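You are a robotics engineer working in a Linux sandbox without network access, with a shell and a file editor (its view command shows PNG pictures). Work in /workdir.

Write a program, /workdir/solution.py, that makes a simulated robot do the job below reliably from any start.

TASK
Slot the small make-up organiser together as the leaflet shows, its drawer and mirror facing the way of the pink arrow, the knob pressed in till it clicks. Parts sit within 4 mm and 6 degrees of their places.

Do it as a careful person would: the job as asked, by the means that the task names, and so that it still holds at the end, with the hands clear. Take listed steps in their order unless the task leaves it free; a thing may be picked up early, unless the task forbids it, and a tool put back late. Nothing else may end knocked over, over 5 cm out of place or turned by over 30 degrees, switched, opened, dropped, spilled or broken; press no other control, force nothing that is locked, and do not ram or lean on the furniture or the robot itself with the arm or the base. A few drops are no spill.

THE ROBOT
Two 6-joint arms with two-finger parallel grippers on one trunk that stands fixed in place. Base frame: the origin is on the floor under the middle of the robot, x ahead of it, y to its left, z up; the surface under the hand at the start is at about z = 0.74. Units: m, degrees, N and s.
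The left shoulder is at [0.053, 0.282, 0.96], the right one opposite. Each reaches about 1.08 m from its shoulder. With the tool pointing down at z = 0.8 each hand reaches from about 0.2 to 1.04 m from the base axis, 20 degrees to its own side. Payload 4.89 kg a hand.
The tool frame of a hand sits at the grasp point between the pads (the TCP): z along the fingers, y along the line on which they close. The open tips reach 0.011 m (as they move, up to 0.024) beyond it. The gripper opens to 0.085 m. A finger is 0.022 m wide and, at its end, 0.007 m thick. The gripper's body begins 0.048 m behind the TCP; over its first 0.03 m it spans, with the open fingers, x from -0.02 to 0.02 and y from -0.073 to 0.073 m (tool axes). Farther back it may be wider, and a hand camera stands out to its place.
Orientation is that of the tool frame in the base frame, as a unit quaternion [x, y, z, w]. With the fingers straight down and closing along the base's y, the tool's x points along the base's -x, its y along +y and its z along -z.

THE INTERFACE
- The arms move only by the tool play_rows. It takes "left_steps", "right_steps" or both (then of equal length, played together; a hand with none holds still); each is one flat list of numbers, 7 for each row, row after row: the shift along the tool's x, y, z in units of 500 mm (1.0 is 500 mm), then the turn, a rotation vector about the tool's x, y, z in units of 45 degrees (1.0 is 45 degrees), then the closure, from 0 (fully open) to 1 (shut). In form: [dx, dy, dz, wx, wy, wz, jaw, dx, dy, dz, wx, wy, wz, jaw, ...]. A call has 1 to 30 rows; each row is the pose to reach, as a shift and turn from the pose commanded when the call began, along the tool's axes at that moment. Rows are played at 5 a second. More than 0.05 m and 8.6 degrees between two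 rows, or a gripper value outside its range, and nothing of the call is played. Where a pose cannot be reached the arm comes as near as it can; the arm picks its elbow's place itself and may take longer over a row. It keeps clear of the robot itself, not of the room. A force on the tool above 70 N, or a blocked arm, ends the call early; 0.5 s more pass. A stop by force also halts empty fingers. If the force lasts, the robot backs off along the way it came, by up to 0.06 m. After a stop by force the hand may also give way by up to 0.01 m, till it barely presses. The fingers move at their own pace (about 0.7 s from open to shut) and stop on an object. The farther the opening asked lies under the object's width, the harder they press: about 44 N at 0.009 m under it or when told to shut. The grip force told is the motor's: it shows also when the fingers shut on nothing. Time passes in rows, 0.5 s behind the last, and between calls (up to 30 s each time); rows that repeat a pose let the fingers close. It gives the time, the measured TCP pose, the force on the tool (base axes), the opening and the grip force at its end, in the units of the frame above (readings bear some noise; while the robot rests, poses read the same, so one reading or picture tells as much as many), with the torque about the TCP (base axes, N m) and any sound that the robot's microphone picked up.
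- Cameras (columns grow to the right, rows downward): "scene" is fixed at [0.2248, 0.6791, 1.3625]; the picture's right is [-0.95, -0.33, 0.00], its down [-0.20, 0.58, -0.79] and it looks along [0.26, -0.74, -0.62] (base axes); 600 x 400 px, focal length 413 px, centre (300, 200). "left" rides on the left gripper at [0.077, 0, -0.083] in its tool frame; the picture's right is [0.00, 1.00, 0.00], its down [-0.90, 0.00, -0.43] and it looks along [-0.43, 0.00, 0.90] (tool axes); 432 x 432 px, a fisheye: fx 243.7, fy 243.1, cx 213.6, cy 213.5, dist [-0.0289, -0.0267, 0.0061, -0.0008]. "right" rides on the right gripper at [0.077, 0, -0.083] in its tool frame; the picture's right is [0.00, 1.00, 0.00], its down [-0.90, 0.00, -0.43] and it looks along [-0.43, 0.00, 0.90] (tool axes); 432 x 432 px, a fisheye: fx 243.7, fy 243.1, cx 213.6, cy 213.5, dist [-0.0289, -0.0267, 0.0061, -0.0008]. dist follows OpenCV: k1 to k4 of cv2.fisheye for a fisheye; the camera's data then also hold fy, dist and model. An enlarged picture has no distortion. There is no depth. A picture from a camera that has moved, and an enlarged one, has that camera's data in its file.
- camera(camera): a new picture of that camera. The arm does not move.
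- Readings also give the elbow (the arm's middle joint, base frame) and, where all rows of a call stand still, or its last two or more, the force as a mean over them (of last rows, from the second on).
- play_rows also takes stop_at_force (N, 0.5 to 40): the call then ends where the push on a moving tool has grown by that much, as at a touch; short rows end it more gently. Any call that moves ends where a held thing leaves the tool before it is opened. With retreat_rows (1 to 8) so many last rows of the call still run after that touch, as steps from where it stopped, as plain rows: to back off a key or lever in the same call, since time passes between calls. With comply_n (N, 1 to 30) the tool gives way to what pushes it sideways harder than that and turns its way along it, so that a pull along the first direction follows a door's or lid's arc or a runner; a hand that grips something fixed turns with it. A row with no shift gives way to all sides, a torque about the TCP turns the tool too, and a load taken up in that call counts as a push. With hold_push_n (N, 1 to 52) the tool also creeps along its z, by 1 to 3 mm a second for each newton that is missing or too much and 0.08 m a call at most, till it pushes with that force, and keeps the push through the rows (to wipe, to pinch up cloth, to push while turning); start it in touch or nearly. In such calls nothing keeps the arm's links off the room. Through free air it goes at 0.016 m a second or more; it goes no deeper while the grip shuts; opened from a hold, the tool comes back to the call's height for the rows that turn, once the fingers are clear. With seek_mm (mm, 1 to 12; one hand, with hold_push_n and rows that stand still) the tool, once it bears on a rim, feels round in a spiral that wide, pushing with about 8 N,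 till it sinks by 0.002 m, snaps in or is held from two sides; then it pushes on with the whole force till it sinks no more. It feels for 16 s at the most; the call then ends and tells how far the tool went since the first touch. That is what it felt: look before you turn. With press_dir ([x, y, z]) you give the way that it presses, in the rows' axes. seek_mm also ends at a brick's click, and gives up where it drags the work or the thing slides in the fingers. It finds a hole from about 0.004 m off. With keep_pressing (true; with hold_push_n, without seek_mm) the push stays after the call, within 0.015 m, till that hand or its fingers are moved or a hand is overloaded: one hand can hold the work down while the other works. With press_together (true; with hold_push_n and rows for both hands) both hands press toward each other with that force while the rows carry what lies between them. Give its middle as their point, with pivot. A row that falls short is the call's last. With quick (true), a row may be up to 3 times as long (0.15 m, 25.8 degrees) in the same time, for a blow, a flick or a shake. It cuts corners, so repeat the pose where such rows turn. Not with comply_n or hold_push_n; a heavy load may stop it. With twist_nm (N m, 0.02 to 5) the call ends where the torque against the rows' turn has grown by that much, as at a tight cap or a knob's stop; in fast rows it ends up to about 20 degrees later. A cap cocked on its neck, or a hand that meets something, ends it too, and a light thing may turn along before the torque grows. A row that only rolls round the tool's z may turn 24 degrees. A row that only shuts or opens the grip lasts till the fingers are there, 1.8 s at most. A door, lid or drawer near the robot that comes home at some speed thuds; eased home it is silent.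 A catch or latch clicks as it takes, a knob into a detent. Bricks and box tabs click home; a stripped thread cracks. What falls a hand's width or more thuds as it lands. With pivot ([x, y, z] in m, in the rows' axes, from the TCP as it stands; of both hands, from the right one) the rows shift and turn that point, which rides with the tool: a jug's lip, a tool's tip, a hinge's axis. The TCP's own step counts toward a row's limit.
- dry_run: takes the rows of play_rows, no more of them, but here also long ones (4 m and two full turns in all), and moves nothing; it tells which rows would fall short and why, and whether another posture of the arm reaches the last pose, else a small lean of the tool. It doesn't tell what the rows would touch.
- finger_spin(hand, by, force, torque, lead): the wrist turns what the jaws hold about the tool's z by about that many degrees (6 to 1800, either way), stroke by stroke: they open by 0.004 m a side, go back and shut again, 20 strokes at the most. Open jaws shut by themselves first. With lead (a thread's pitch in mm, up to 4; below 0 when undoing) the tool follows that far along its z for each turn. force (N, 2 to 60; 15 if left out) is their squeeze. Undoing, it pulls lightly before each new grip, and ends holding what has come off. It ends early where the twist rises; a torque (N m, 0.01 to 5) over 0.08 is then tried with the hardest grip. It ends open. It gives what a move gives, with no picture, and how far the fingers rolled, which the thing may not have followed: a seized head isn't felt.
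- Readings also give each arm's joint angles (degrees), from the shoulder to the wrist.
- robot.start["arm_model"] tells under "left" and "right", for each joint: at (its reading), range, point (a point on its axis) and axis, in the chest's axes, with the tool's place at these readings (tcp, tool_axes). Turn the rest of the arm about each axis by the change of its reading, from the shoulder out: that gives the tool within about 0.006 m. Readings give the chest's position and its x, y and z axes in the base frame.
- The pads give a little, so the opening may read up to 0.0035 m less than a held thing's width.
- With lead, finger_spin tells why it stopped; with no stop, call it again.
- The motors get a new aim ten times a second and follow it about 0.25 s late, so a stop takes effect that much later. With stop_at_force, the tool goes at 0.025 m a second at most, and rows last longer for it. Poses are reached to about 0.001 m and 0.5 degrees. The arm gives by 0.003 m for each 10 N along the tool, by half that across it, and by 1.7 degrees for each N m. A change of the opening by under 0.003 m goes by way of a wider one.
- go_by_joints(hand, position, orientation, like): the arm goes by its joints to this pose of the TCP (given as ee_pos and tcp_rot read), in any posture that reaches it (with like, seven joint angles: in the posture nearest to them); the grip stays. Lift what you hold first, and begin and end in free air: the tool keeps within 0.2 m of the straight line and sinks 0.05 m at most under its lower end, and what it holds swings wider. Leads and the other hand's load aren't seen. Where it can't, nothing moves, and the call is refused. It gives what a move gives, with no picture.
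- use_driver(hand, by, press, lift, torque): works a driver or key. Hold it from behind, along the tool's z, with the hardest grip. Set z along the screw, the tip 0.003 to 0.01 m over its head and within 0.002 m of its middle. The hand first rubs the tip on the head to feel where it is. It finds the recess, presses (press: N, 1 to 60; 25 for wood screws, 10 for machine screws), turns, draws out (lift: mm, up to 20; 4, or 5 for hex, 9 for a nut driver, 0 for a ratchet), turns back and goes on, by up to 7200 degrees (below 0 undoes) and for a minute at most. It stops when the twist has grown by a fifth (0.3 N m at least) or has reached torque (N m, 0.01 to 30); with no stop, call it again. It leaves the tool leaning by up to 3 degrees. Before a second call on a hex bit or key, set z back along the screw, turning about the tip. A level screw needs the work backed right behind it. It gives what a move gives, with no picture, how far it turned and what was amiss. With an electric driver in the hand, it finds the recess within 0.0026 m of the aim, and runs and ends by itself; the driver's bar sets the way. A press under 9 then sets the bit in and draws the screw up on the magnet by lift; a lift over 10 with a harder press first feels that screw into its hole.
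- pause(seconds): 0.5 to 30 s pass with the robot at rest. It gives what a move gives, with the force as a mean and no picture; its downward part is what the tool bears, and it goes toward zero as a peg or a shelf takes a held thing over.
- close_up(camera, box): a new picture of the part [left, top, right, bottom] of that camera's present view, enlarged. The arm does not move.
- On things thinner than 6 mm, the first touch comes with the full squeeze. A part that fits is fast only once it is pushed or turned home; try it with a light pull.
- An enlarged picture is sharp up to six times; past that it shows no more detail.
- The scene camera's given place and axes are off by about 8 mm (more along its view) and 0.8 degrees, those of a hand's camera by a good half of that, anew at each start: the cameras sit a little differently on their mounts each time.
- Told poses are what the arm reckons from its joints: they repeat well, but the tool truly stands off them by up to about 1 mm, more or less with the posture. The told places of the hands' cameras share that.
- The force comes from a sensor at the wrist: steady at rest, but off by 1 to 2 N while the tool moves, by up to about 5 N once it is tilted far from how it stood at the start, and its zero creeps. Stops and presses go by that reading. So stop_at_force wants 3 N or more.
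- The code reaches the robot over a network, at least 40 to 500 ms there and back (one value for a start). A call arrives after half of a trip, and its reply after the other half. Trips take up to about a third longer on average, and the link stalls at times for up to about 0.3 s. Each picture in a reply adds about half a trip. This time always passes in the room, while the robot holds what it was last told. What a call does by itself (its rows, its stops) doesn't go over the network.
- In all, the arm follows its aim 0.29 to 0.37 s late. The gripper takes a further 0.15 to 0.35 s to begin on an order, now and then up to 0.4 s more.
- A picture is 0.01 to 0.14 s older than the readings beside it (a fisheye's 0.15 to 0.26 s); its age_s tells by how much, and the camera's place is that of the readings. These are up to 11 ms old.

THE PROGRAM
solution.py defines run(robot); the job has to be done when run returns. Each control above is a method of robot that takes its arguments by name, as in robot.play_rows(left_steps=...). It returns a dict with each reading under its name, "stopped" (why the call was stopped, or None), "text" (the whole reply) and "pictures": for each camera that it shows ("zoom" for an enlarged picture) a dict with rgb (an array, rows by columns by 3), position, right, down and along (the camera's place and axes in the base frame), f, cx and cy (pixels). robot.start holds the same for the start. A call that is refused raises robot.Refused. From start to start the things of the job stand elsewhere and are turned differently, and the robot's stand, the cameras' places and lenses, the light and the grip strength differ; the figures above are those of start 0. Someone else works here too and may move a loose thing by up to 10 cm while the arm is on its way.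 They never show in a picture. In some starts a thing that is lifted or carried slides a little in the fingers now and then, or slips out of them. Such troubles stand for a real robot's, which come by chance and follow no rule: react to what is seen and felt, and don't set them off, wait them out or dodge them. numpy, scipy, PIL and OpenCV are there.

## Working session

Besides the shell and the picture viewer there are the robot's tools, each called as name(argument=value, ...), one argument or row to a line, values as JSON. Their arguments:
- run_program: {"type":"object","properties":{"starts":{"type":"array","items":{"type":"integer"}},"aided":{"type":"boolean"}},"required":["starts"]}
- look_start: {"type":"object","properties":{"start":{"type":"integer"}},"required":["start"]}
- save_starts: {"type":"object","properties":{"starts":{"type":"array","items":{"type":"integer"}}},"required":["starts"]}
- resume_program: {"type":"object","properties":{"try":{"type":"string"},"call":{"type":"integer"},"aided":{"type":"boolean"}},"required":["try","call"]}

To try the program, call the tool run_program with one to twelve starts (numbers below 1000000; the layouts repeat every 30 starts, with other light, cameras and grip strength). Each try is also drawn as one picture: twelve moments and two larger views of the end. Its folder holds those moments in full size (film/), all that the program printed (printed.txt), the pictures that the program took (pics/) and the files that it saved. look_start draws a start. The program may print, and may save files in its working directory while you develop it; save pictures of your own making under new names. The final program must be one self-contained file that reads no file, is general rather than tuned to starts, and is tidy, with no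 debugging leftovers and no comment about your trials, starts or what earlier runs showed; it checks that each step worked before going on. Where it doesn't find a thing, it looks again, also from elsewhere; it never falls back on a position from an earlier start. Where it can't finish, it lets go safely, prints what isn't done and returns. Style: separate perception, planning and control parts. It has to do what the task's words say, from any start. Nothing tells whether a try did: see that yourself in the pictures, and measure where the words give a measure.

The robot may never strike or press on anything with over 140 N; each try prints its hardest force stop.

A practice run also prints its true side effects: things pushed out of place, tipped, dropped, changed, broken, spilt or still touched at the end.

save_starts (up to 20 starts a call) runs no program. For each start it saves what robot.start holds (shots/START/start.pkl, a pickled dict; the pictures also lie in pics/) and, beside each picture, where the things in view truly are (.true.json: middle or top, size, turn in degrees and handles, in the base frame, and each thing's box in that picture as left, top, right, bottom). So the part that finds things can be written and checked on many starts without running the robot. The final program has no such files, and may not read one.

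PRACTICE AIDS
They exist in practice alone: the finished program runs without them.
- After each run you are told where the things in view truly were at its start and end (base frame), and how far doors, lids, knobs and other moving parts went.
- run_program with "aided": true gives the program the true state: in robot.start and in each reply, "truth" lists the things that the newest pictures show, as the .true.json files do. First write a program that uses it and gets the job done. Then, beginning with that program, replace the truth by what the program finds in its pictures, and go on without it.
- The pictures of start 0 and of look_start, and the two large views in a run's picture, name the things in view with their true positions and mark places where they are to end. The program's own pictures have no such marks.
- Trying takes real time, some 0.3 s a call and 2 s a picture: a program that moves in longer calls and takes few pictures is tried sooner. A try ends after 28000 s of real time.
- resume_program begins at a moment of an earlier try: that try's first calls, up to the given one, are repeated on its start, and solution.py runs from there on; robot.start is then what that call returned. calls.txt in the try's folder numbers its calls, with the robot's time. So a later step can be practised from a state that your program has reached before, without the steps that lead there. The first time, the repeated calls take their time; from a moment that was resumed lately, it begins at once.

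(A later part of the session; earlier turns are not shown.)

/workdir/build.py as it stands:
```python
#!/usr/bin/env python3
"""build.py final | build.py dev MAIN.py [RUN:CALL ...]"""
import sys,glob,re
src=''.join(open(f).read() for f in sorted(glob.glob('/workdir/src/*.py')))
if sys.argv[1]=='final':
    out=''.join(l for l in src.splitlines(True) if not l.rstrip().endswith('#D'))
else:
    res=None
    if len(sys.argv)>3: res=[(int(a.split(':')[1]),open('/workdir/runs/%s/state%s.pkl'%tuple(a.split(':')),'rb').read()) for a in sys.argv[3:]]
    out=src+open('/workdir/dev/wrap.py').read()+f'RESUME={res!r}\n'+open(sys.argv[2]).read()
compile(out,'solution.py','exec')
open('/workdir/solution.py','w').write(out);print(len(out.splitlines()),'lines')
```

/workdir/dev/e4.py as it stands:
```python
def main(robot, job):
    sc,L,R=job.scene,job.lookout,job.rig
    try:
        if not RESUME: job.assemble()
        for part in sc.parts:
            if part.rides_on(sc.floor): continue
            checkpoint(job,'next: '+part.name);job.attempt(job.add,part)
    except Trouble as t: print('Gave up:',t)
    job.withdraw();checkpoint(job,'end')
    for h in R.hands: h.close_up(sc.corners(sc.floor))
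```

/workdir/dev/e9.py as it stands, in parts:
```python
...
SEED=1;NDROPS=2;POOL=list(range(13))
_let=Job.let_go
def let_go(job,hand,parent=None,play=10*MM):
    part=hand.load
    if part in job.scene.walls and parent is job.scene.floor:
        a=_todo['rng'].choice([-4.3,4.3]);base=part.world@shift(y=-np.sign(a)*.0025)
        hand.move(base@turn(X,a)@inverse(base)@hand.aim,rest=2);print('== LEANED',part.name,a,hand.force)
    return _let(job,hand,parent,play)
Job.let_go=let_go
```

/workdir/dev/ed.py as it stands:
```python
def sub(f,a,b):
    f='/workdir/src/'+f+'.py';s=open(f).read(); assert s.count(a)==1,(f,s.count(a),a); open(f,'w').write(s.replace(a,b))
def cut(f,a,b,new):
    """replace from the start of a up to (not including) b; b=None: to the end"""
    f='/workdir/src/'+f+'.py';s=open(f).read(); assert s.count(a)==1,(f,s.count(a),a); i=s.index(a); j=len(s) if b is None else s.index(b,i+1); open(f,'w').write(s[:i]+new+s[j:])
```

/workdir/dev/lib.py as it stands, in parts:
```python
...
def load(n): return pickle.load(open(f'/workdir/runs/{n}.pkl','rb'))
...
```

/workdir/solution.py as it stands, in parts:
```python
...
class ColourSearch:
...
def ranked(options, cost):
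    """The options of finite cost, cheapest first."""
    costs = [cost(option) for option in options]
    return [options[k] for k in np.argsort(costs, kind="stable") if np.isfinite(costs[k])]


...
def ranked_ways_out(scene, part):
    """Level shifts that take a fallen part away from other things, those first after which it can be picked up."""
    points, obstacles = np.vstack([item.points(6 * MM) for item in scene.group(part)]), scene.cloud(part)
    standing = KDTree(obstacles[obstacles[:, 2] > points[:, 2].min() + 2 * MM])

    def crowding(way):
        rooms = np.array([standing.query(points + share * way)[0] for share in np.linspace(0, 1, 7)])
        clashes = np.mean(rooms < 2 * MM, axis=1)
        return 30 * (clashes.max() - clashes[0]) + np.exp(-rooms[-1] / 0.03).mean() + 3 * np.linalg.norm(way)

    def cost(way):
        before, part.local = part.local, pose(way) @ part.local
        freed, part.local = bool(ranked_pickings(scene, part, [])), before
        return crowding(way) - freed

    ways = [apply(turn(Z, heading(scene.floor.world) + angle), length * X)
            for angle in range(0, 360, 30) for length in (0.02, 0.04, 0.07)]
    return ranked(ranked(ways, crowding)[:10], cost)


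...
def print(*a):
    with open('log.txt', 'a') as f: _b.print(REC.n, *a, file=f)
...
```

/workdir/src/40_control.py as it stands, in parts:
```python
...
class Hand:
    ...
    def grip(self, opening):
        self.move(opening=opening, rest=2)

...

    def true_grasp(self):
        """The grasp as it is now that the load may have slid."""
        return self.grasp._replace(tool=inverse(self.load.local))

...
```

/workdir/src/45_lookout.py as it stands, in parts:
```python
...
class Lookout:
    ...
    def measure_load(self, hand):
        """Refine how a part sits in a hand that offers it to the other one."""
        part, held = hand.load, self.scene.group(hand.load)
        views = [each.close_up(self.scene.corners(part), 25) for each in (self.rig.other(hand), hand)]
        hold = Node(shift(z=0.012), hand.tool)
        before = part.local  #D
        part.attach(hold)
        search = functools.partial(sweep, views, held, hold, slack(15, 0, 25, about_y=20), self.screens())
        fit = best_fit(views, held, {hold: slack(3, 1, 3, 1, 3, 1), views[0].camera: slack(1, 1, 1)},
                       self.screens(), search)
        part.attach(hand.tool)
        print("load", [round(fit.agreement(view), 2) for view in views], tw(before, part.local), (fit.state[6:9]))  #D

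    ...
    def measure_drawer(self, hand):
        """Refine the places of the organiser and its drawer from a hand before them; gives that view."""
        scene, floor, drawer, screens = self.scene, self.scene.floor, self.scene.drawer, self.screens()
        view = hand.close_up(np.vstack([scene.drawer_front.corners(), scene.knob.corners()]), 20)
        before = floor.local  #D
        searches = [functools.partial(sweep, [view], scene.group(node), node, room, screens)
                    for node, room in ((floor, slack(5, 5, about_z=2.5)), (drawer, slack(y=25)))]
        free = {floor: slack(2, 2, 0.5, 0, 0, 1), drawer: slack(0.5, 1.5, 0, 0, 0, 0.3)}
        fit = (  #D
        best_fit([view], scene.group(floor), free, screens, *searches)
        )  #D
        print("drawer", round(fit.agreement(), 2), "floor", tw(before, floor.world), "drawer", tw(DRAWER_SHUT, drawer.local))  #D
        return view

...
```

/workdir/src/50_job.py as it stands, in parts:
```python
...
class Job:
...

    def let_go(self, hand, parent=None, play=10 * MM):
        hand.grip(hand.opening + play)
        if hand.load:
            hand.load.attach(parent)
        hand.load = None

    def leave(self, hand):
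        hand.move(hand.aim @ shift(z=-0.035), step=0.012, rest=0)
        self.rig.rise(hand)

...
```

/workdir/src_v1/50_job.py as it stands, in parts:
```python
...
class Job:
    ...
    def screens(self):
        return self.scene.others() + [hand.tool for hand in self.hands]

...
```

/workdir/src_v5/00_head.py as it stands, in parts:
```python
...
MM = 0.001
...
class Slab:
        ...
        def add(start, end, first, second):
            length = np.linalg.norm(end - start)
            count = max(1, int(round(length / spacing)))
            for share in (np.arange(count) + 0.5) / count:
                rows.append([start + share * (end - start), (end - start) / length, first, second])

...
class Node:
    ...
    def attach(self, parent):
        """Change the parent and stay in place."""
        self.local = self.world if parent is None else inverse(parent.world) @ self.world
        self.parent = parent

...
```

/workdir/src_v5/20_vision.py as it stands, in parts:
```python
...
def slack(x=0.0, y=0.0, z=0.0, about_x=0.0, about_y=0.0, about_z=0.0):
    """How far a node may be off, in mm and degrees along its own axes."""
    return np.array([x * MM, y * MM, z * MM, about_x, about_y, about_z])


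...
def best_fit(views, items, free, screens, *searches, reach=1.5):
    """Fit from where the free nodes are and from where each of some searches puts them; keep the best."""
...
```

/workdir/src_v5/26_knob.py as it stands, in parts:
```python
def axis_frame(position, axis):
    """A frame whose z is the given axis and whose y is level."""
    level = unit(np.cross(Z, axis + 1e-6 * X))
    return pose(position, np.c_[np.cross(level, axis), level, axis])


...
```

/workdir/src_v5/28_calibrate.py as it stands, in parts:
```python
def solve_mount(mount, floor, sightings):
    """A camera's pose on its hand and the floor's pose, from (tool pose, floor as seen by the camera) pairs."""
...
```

```bash
cd /workdir; for d in runs/025*; do echo "# $d"; grep -E '^[0-9]+ (  !|Trying|== end|== DROP|Traceback|  REFUSED|Not done|Gave|drag|fallen|picking|handover)' $d/log.txt | cut -c1-170; done
```

```text
# runs/025_start45
238 == DROPPED first pocket front
240 Trying again: the first pocket front has slipped out of the fingers.
261 fallen [222] True 0.79 0.79 [396.8 39.1 752.6 yaw -89.1 tilt 90.0]
269 drag left [440.3 38.2 780.4 yaw -89.3 tilt 25.0] -> [460.3 38.5 780.4 yaw -89.3 tilt 25.0] touch 1.923934452343845
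272 Trying again: the first pocket front could not be got at.
290 fallen [260] True 0.76 0.75 [417.3 39.0 752.9 yaw -89.3 tilt 89.5]
297 drag left [465.1 50.1 781.1 yaw -59.3 tilt 25.0] -> [482.3 60.3 781.1 yaw -59.3 tilt 25.0] touch 2.6870966912203587
300 Trying again: the first pocket front could not be got at.
318 fallen [291] True 0.79 0.83 [431.6 45.4 752.3 yaw -88.9 tilt 89.9]
325 drag right [462.8 47.5 780.2 yaw 90.9 tilt 25.0] -> [442.8 47.2 780.2 yaw 90.9 tilt 25.0] touch 1.9223746619940751
328 Trying again: the first pocket front could not be got at.
346 fallen [244] True 0.79 0.77 [414.2 46.1 752.3 yaw -89.8 tilt 89.8]
354 drag left [409.6 41.4 780.2 yaw -89.0 tilt 25.0] -> [389.6 41.1 780.2 yaw -89.0 tilt 25.0] touch 1.7899587486395196
357 Trying again: the first pocket front could not be got at.
375 fallen [210] True 0.83 0.78 [393.2 45.6 752.6 yaw -89.9 tilt 89.9]
382 drag right [400.8 43.9 780.5 yaw 90.9 tilt 25.0] -> [380.8 43.6 780.5 yaw 90.9 tilt 25.0] touch 2.1163647028406007
385 Trying again: the first pocket front could not be got at.
403 fallen [204] True 0.73 0.77 [373.2 45.2 752.6 yaw -89.9 tilt 90.2]
411 drag left [374.7 46.6 780.5 yaw -88.9 tilt 25.0] -> [304.7 45.3 780.5 yaw -88.9 tilt 25.0] touch 1.8411319744841004
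414 Trying again: the first pocket front could not be got at.
432 fallen [296] True 0.77 0.83 [312.0 44.4 752.6 yaw -91.6 tilt 90.4]
435 picking left 59 [315.1 44.5 767.0 yaw -1.3 tilt 29.6] [[  0.     0.87   0.5 ]
451 handover left 5 [469.4 46.7 1024.1 yaw -89.3 tilt 60.2] [469.8 -2.1 1035.9 yaw 0.5 tilt 59.8] [[ 0.    0.   -1.  ]
532 == end call 532 t=1346.2 real 1851 cpu 643
# runs/025_start46
236 == DROPPED first pocket front
238 Trying again: the first pocket front has slipped out of the fingers.
259 fallen [212] True 0.75 0.84 [432.1 48.9 752.8 yaw -85.2 tilt 89.7]
267 drag left [439.8 48.0 780.8 yaw -84.8 tilt 25.0] -> [419.9 46.2 780.8 yaw -84.8 tilt 25.0] touch 2.100752845298981
270 Trying again: the first pocket front could not be got at.
288 fallen [207] True 0.7 0.83 [411.0 47.4 752.5 yaw -85.4 tilt 89.8]
296 drag left [418.7 46.4 780.5 yaw -84.9 tilt 25.0] -> [349.0 40.2 780.5 yaw -84.9 tilt 25.0] touch 1.8563266690314606
299 Trying again: the first pocket front could not be got at.
317 fallen [240] True 0.66 0.88 [344.8 40.7 753.5 yaw -87.0 tilt 90.4]
320 picking left 59 [347.8 40.8 767.9 yaw 2.9 tilt 29.6] [[  0.     0.87   0.5 ]
336 handover left 5 [469.8 48.1 1024.1 yaw -90.2 tilt 59.8] [469.6 -0.8 1035.5 yaw -0.2 tilt 60.2] [[ 0.    0.   -1.  ]
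418 == end call 418 t=899.2 real 1186 cpu 338
# runs/025_start47
64   ! t=99.7 right hand out of reach, approached as far as the arm can: row 19 (row 19: the arm would meet the other arm; short by 0.006 m and 2.0 degrees)
64 Trying again: the right arm did not get where it was sent.
281 == DROPPED first pocket front
283 Trying again: the first pocket front has slipped out of the fingers.
304 fallen [180] True 0.74 0.83 [404.7 4.7 752.7 yaw -98.6 tilt 90.5]
311 drag right [447.4 -3.3 780.3 yaw 81.3 tilt 25.0] -> [487.0 -9.3 780.3 yaw 81.3 tilt 25.0] touch 1.5875271888630138
314 Trying again: the first pocket front could not be got at.
333 fallen [273] True 0.74 0.87 [441.7 -1.5 753.3 yaw -99.6 tilt 89.9]
336 picking left 70 [496.8 -10.8 760.0 yaw -9.6 tilt 0.2] [[ 0.    1.    0.  ]
352 handover left 5 [468.0 7.9 1028.1 yaw -89.9 tilt 45.0] [473.0 -5.2 1031.9 yaw 0.0 tilt 45.0] [[ 0.    0.   -1.  ]
431 == end call 431 t=856.4 real 1103 cpu 259
# runs/025_start48
249 == DROPPED first pocket front
251 Trying again: the first pocket front has slipped out of the fingers.
272 fallen [220] True 0.78 0.82 [449.6 4.4 752.9 yaw -93.3 tilt 90.0]
279 drag right [454.5 8.7 780.8 yaw 86.4 tilt 25.0] -> [434.5 10.0 780.8 yaw 86.4 tilt 25.0] touch 1.8799183235387318
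282 Trying again: the first pocket front could not be got at.
300 fallen [196] True 0.73 0.82 [429.5 5.4 753.6 yaw -93.3 tilt 90.8]
307 drag right [434.3 9.6 781.5 yaw 86.4 tilt 25.0] -> [364.4 14.0 781.5 yaw 86.4 tilt 25.0] touch 2.357052983169905
310 Trying again: the first pocket front could not be got at.
328 fallen [274] True 0.74 0.86 [365.0 9.9 753.2 yaw -92.8 tilt 90.3]
331 picking left 59 [368.0 9.6 767.6 yaw -3.1 tilt 29.7] [[  0.     0.87   0.5 ]
347 handover left 5 [470.1 26.6 1023.8 yaw -90.2 tilt 60.2] [469.9 -22.2 1035.5 yaw -0.2 tilt 59.8] [[ 0.    0.   -1.  ]
425 == end call 425 t=1015.5 real 1294 cpu 333
```

```bash
cd /workdir && cat > /tmp/ed5.py <<'EOF'
exec(open('/workdir/dev/ed.py').read())
sub('32_regrasp',' + np.exp(-rooms[-1] / 0.03).mean() + 3 * np.linalg.norm(way)',' + np.exp(-rooms[-1] / 0.03).mean()')
sub('32_regrasp','return crowding(way) - freed','return crowding(way) + (5 * np.linalg.norm(way) if freed else 1.5)')
sub('32_regrasp','ranked(ways, crowding)[:10]','ranked(ways, crowding)[:16]')
EOF
python3 /tmp/ed5.py; python3 build.py final; awk 'length>120{print FILENAME": "FNR": "length": "$0}' solution.py; python3 -m pyflakes solution.py 2>&1 | head; python3 - <<'EOF'
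import ast,re,collections
s=open('/workdir/solution.py').read();t=ast.parse(s)
names=set()
for n in ast.walk(t):
    if isinstance(n,(ast.FunctionDef,ast.ClassDef)): names.add(n.name)
    if isinstance(n,ast.Name) and isinstance(n.ctx,ast.Store): names.add(n.id)
    if isinstance(n,ast.Attribute) and isinstance(n.ctx,ast.Store): names.add(n.attr)
    if isinstance(n,ast.alias): names.add((n.asname or n.name))
loads=collections.Counter()
for n in ast.walk(t):
    if isinstance(n,ast.Name) and isinstance(n.ctx,ast.Load): loads[n.id]+=1
    if isinstance(n,ast.Attribute) and isinstance(n.ctx,ast.Load): loads[n.attr]+=1
print([n for n in names if not loads[n]])
for f in ast.walk(t):
    if isinstance(f,ast.FunctionDef):
        st={n.id for n in ast.walk(f) if isinstance(n,ast.Name) and isinstance(n.ctx,ast.Store)}|{a.arg for a in f.args.args};ld={n.id for n in ast.walk(f) if isinstance(n,ast.Name) and isinstance(n.ctx,ast.Load)}
        if st-ld-{'_'}: print(f.name,st-ld)
EOF
sed -n 1,25p src/00_head.py; cat src/25_search.py src/26_knob.py src/28_calibrate.py
```

```text
2303 lines
solution.py: 1025: 121:     return np.digitize(volume / (0.7 * np.maximum(sightings, 2) + 0.3 * len(views)), (0.25, 0.42, 0.58)).astype(np.uint8)
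python3.13: No module named pyflakes
['_', 'run']
measure_load {'fit'}
let_go {'self'}
"""Assemble the slot-together make-up organiser with a two-armed robot.

The parts are found by fitting their known shapes to the edges in the hand
cameras' pictures, and are put together in the order of the leaflet.
Lengths are metres (outlines: millimetres), angles degrees, poses 4x4 matrices.
"""
import collections
import contextlib
import functools
import itertools

import cv2
import numpy as np
from scipy.optimize import least_squares
from scipy.spatial import ConvexHull, KDTree
from scipy.spatial.transform import Rotation

MM = 0.001
X, Y, Z = np.eye(3)


# =============================================================================
# Geometry
# =============================================================================



# =============================================================================
# Perception: searching pictures for things by their colours
# =============================================================================

HUES = {"wood": (30, 16, 0.35), "gold": (44, 16, 0.35), "pink": (345, 22, 0.18), "lilac": (275, 28, 0.18)}
CELL = 3 * MM


def ramp(values, low, high):
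    return np.clip((values - low) / (high - low), 0, 1)


def table_grid(low, high, height=TABLE_Z):
    xs, ys = np.meshgrid(np.arange(low[0], high[0], CELL), np.arange(low[1], high[1], CELL), indexing="ij")
    return np.dstack([xs, ys, np.full_like(xs, height)])


def table_colour(view):
    """The colour of the bare table, which is the commonest one near the robot."""
    pixels = view.pixels(table_grid((0.28, -0.25), (0.58, 0.3)))
    colours = sample(view.image, pixels)[view.contains(pixels)]
    colour = np.percentile(colours, 40, axis=0)
    for _ in range(3):
        distance = np.linalg.norm(colours - colour, axis=1)
        colour = colours[distance <= np.percentile(distance, 25)].mean(0)
    return colour


def colour_maps(image, grey):
    """For each colour's name, how well each pixel shows it (0 to 1)."""
    hue, saturation, value = cv2.split(cv2.cvtColor((image / grey).astype(np.float32), cv2.COLOR_RGB2HSV))
    maps = {"white": ramp(value, 1.2, 1.9) * ramp(saturation, 0.25, 0.15)}
    for name, (middle, spread, least) in HUES.items():
        off = np.abs((hue - middle + 180) % 360 - 180)
        maps[name] = (ramp(off, 1.3 * spread, 0.7 * spread) * ramp(saturation, 0.7 * least, 1.3 * least)
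                      * ramp(value, 0.2, 0.35))
    return maps


def stencil(points, labels, eye, origin):
    """Paint labelled points as an eye sees them against the table, in cells about an origin."""
    flat = eye[:2] + (points[:, :2] - eye[:2]) * (eye[2] - TABLE_Z) / (eye[2] - points[:, 2:])
    cells = np.round((flat - origin) / CELL).astype(int)
    corner = cells.min(0) - 4
    picture = np.zeros(cells.max(0) - corner + 5, np.uint8)
    order = np.argsort(points[:, 2])
    picture[tuple((cells - corner)[order].T)] = labels[order]
    closed = cv2.morphologyEx(picture, cv2.MORPH_CLOSE, np.ones((3, 3), np.uint8))
    return np.where(picture > 0, picture, closed), corner


def silhouette(view, items, border=0):
    """The pixels that the items' outlines enclose."""
    mask = np.zeros(view.image.shape[:2], np.uint8)
    for item in items:
        pixels = view.pixels(item.points())
        cv2.fillConvexPoly(mask, cv2.convexHull(np.clip(pixels, -2000, 2000).round().astype(np.int32)), 1)
    return cv2.dilate(mask, np.ones((2 * border + 1,) * 2, np.uint8)) > 0


def distinct(finds, count):
    """The best few of some (score, pose) pairs that differ from each other."""
    kept = []
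    for score, found in sorted(finds, key=lambda entry: -entry[0]):
        if len(kept) < count and all(np.greater(gap(found, other), (0.02, 20)).any() for _, other in kept):
            kept.append((score, found))
    return kept


class ColourSearch:
    """Slides and turns a group of items over the table till their colours match a view's."""

    def __init__(self, view, grey, root, items, known):
        self.view = view
        self.colours = sorted({item.colour for item in items})
        maps, unexplained = colour_maps(view.image, grey), ~silhouette(view, known, 1)
        self.maps = [(maps[colour] * unexplained).astype(np.float32) for colour in self.colours]
        clouds = [apply(inverse(root.world) @ item.world, item.shape.filling(CELL)) for item in items]
        self.points = np.vstack(clouds)
        self.labels = np.repeat([self.colours.index(item.colour) + 1 for item in items], list(map(len, clouds)))

    def scan(self, guess, angles, low, high):
        """For each turn of a guessed pose, its best few places and their scores."""
        grid = table_grid(np.subtract(low, 0.24), np.add(high, 0.24))
        pixels = self.view.pixels(grid)
        plans = [sample(layer, pixels) * self.view.contains(pixels) for layer in self.maps]
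        middle = guess[:3, 3]
        for angle in angles:
            turned = pose(middle) @ turn(Z, angle) @ pose(-middle) @ guess
            picture, corner = stencil(apply(turned, self.points), self.labels,
                                      self.view.camera.world[:3, 3], middle[:2])
            if np.greater(picture.shape, grid.shape[:2]).any():
                continue
            rim = (cv2.dilate(picture, np.ones((9, 9), np.uint8)) > 0) & (picture == 0)
            areas = np.bincount(picture.ravel(), minlength=len(plans) + 1)[1:] + 1
            scores = 0
            for label, (plan, area) in enumerate(zip(plans, areas), 1):
                weights = ((picture == label) / area - rim / rim.sum()).astype(np.float32)
                scores += cv2.matchTemplate(plan, weights, cv2.TM_CCORR) * np.sqrt(area) / np.sqrt(areas).sum()
            spots = grid[:scores.shape[0], :scores.shape[1], :2] - corner * CELL
            scores[((spots < low) | (spots > high)).any(2)] = -1
            for _ in range(3):
                cell = np.unravel_index(scores.argmax(), scores.shape)
                yield float(scores[cell]), shift(*(spots[cell] - middle[:2])) @ turned
                cv2.circle(scores, (int(cell[1]), int(cell[0])), 8, -1, -1)

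    def places(self, guess, low, high, swing=180, count=4):
        """The likeliest poses between two corners of the table, with their scores."""
        rough = distinct(self.scan(guess, range(-swing, swing, 10), low, high), 2 * count)
        return distinct([found for _, near in rough for found in
                         self.scan(near, range(-9, 10, 3), near[:2, 3] - 0.05, near[:2, 3] + 0.05)], count)


def axis_frame(position, axis):
    """A frame whose z is the given axis and whose y is level."""
    level = unit(np.cross(Z, axis + 1e-6 * X))
    return pose(position, np.c_[np.cross(level, axis), level, axis])


def look_alikes(scene):
    return [thing for thing in scene.others(scene.knob) if thing.colour in ("wood", "gold")]


def gold_specks(view, grey, scene):
    """Poses at which a view shows a speck of gold that belongs to no other thing."""
    spread = np.vstack([thing.corners() for thing in scene.others(scene.knob)])[:, :2]
    search = ColourSearch(view, grey, scene.knob, [scene.knob], look_alikes(scene))
    guess = pose((*view.camera.world[:2, 3], TABLE_Z + 12 * MM))
    places = list(search.scan(guess, [0], spread.min(0) - (0.05, 0.1), spread.max(0) + (0.02, 0.1)))
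    print("specks", [(round(score, 2), p[:2, 3]) for score, p in places])  #D
    return [found for score, found in places if score > 0.3]


def knob_patch(view, grey, scene):
    """A view that shows nothing but the patch of gold nearest to the knob, and that patch's middle."""
    gold = (colour_maps(view.image, grey)["gold"] > 0.5) & ~silhouette(view, look_alikes(scene), 2)
    gold = cv2.morphologyEx(gold.astype(np.uint8), cv2.MORPH_OPEN, np.ones((3, 3), np.uint8))
    near = scene.knob.world[:3, 3]
    scale = MM * view.scale(near)
    patches = [patch for patch in cv2.findContours(gold, cv2.RETR_EXTERNAL, cv2.CHAIN_APPROX_NONE)[0]
               if 90 < cv2.contourArea(patch) / scale ** 2 < 400]
    if not patches:
        return view, None
    patch = min(patches, key=lambda each: np.linalg.norm(each.mean((0, 1)) - view.pixels(near)))
    mask = cv2.erode(cv2.fillPoly(np.zeros_like(gold), [patch], 200), np.ones((3, 3), np.uint8))
    return View({**view.lens, "rgb": np.dstack([mask] * 3)}, view.camera), np.argwhere(mask).mean(0)[::-1]


def fit_knob(views, grey, scene, screens):
    """Find the knob's place and attitude in close views, and tell how well they fit."""
    knob, guess = scene.knob, scene.knob.world[:3, 3]
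    sightings = [knob_patch(view, grey, scene) for view in views]
    free = {knob: slack(2, 2, 2, 15, 2), **{view.camera: slack(0.3, 0.3) for view in views}}

    def misses(point):
        return np.concatenate([view.pixels(point) - pixel for view, pixel in sightings if pixel is not None]
                              + [(point - guess) * (10, 10, 300)])

    middle, trials = least_squares(misses, guess).x, []
    for bearing, tilt in [(0, 0), (0, 180), *itertools.product(range(0, 360, 30), (90, 138))]:
        axis = apply(turn(Z, bearing) @ turn(Y, tilt), Z)
        knob.local = axis_frame(middle + 3 * MM * axis, axis)
        fit = Fit([patch for patch, _ in sightings], [knob], free, screens, (4, 3, 2, 1.2))
        trials.append((fit.agreement(), knob.local))
        fit.undo()
    ordered = sorted(trials, key=lambda trial: -trial[0])  #D
    agreement, knob.local = max(trials, key=lambda trial: trial[0])
    fit = Fit(views, [knob], free, screens, (1.2, 0.8))
    height = knob.points()[:, 2].min() - TABLE_Z
    if height < 3 * MM:
        sight = np.mean([view.camera.world[:3, 3] for view in views], axis=0) - middle
        knob.local = pose(-height * sight / sight[2]) @ knob.local
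    print("knob", [p is not None for _, p in sightings], [(round(a, 2), p[:3, 2].round(1).tolist()) for a, p in ordered[:1] + [t for t in ordered if t[1][:3, 2] @ ordered[0][1][:3, 2] < 0.9][:1]], round(fit.clearness(), 2), round(height * 1e3, 1), fmt(knob.world))  #D
    return (agreement + fit.agreement()) / 2


def solve_mount(mount, floor, sightings):
    """A camera's pose on its hand and the floor's pose, from (tool pose, floor as seen by the camera) pairs."""
    units = slack(1, 1, 1, 1, 1, 1)

    def unpack(state):
        return mount @ motion(state[:6] * units), floor @ motion(np.r_[state[6:9], 0, 0, state[9]] * units)

    def misses(state):
        camera, board = unpack(state)
        return np.concatenate([twist_between(board, tool @ camera @ seen) / slack(0.3, 0.3, 0.3, 0.1, 0.1, 0.05)
                               for tool, seen in sightings] + [[state[8] / 0.7, state[5] / 0.5]])

    solution = least_squares(misses, np.zeros(10))
    print("mount", solution.x.round(2), np.abs(solution.fun).max().round(2))  #D
    return (*unpack(solution.x), np.abs(solution.fun).max())
```

```bash
cd /workdir && cat > /tmp/ed6.py <<'EOF'
import re
exec(open('/workdir/dev/ed.py').read())
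bar='# '+'='*77+'\n'
sub('26_knob','def axis_frame(',bar+'# Perception: finding the knob, and how it lies\n'+bar+'\ndef axis_frame(')
sub('28_calibrate','def solve_mount(',bar+"# Perception: a camera's true place on its hand\n"+bar+'\ndef solve_mount(')
sub('27_fallen','''    return np.digitize(volume / (0.7 * np.maximum(sightings, 2) + 0.3 * len(views)), (0.25, 0.42, 0.58)).astype(np.uint8)''','''    volume /= 0.7 * np.maximum(sightings, 2) + 0.3 * len(views)
    return np.digitize(volume, (0.25, 0.42, 0.58)).astype(np.uint8)''')
sub('45_lookout','''        fit = best_fit(views, held, {hold: slack(3, 1, 3, 1, 3, 1), views[0].camera: slack(1, 1, 1)},
                       self.screens(), search)
''','''        fit = (  #D
        best_fit(views, held, {hold: slack(3, 1, 3, 1, 3, 1), views[0].camera: slack(1, 1, 1)}, self.screens(), search)
        )  #D
''')
cut('50_job','    def let_go(self, hand','    def leave(','')
sub('40_control','''    def true_grasp(self):''','''    def let_go(self, parent=None, play=10 * MM):
        """Open the fingers a little; the load then rides on a parent, or lies by itself."""
        self.grip(self.opening + play)
        if self.load:
            self.load.attach(parent)
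        self.load = None

    def true_grasp(self):''')
f='/workdir/src/50_job.py';s=open(f).read();s=re.sub(r'self\.let_go\((\w+)(, )?',r'\1.let_go(',s);open(f,'w').write(s)
for f in ('e9','e10'):
    f=f'/workdir/dev/{f}.py';s=open(f).read().replace('Job.let_go','Hand.let_go').replace('def let_go(job,hand,parent=None,play=10*MM):\n','def let_go(hand,parent=None,play=10*MM):\n    job=JOB\n').replace('_let(job,hand','_let(hand').replace('def main(robot, job):\n','def main(robot, job):\n    global JOB;JOB=job\n');open(f,'w').write(s)
EOF
python3 /tmp/ed6.py; grep -n let_go src/*.py; python3 build.py dev dev/e4.py
```

```text
src/40_control.py:127:    def let_go(self, parent=None, play=10 * MM):
src/50_job.py:93:        hand.let_go(play=5 * MM)
src/50_job.py:108:            hand.let_go()
src/50_job.py:142:        leaver.let_go()
src/50_job.py:175:                hand.let_go(self.scene.floor)
src/50_job.py:273:            each.let_go(self.scene.drawer)
src/50_job.py:341:                hand.let_go()
2444 lines
```

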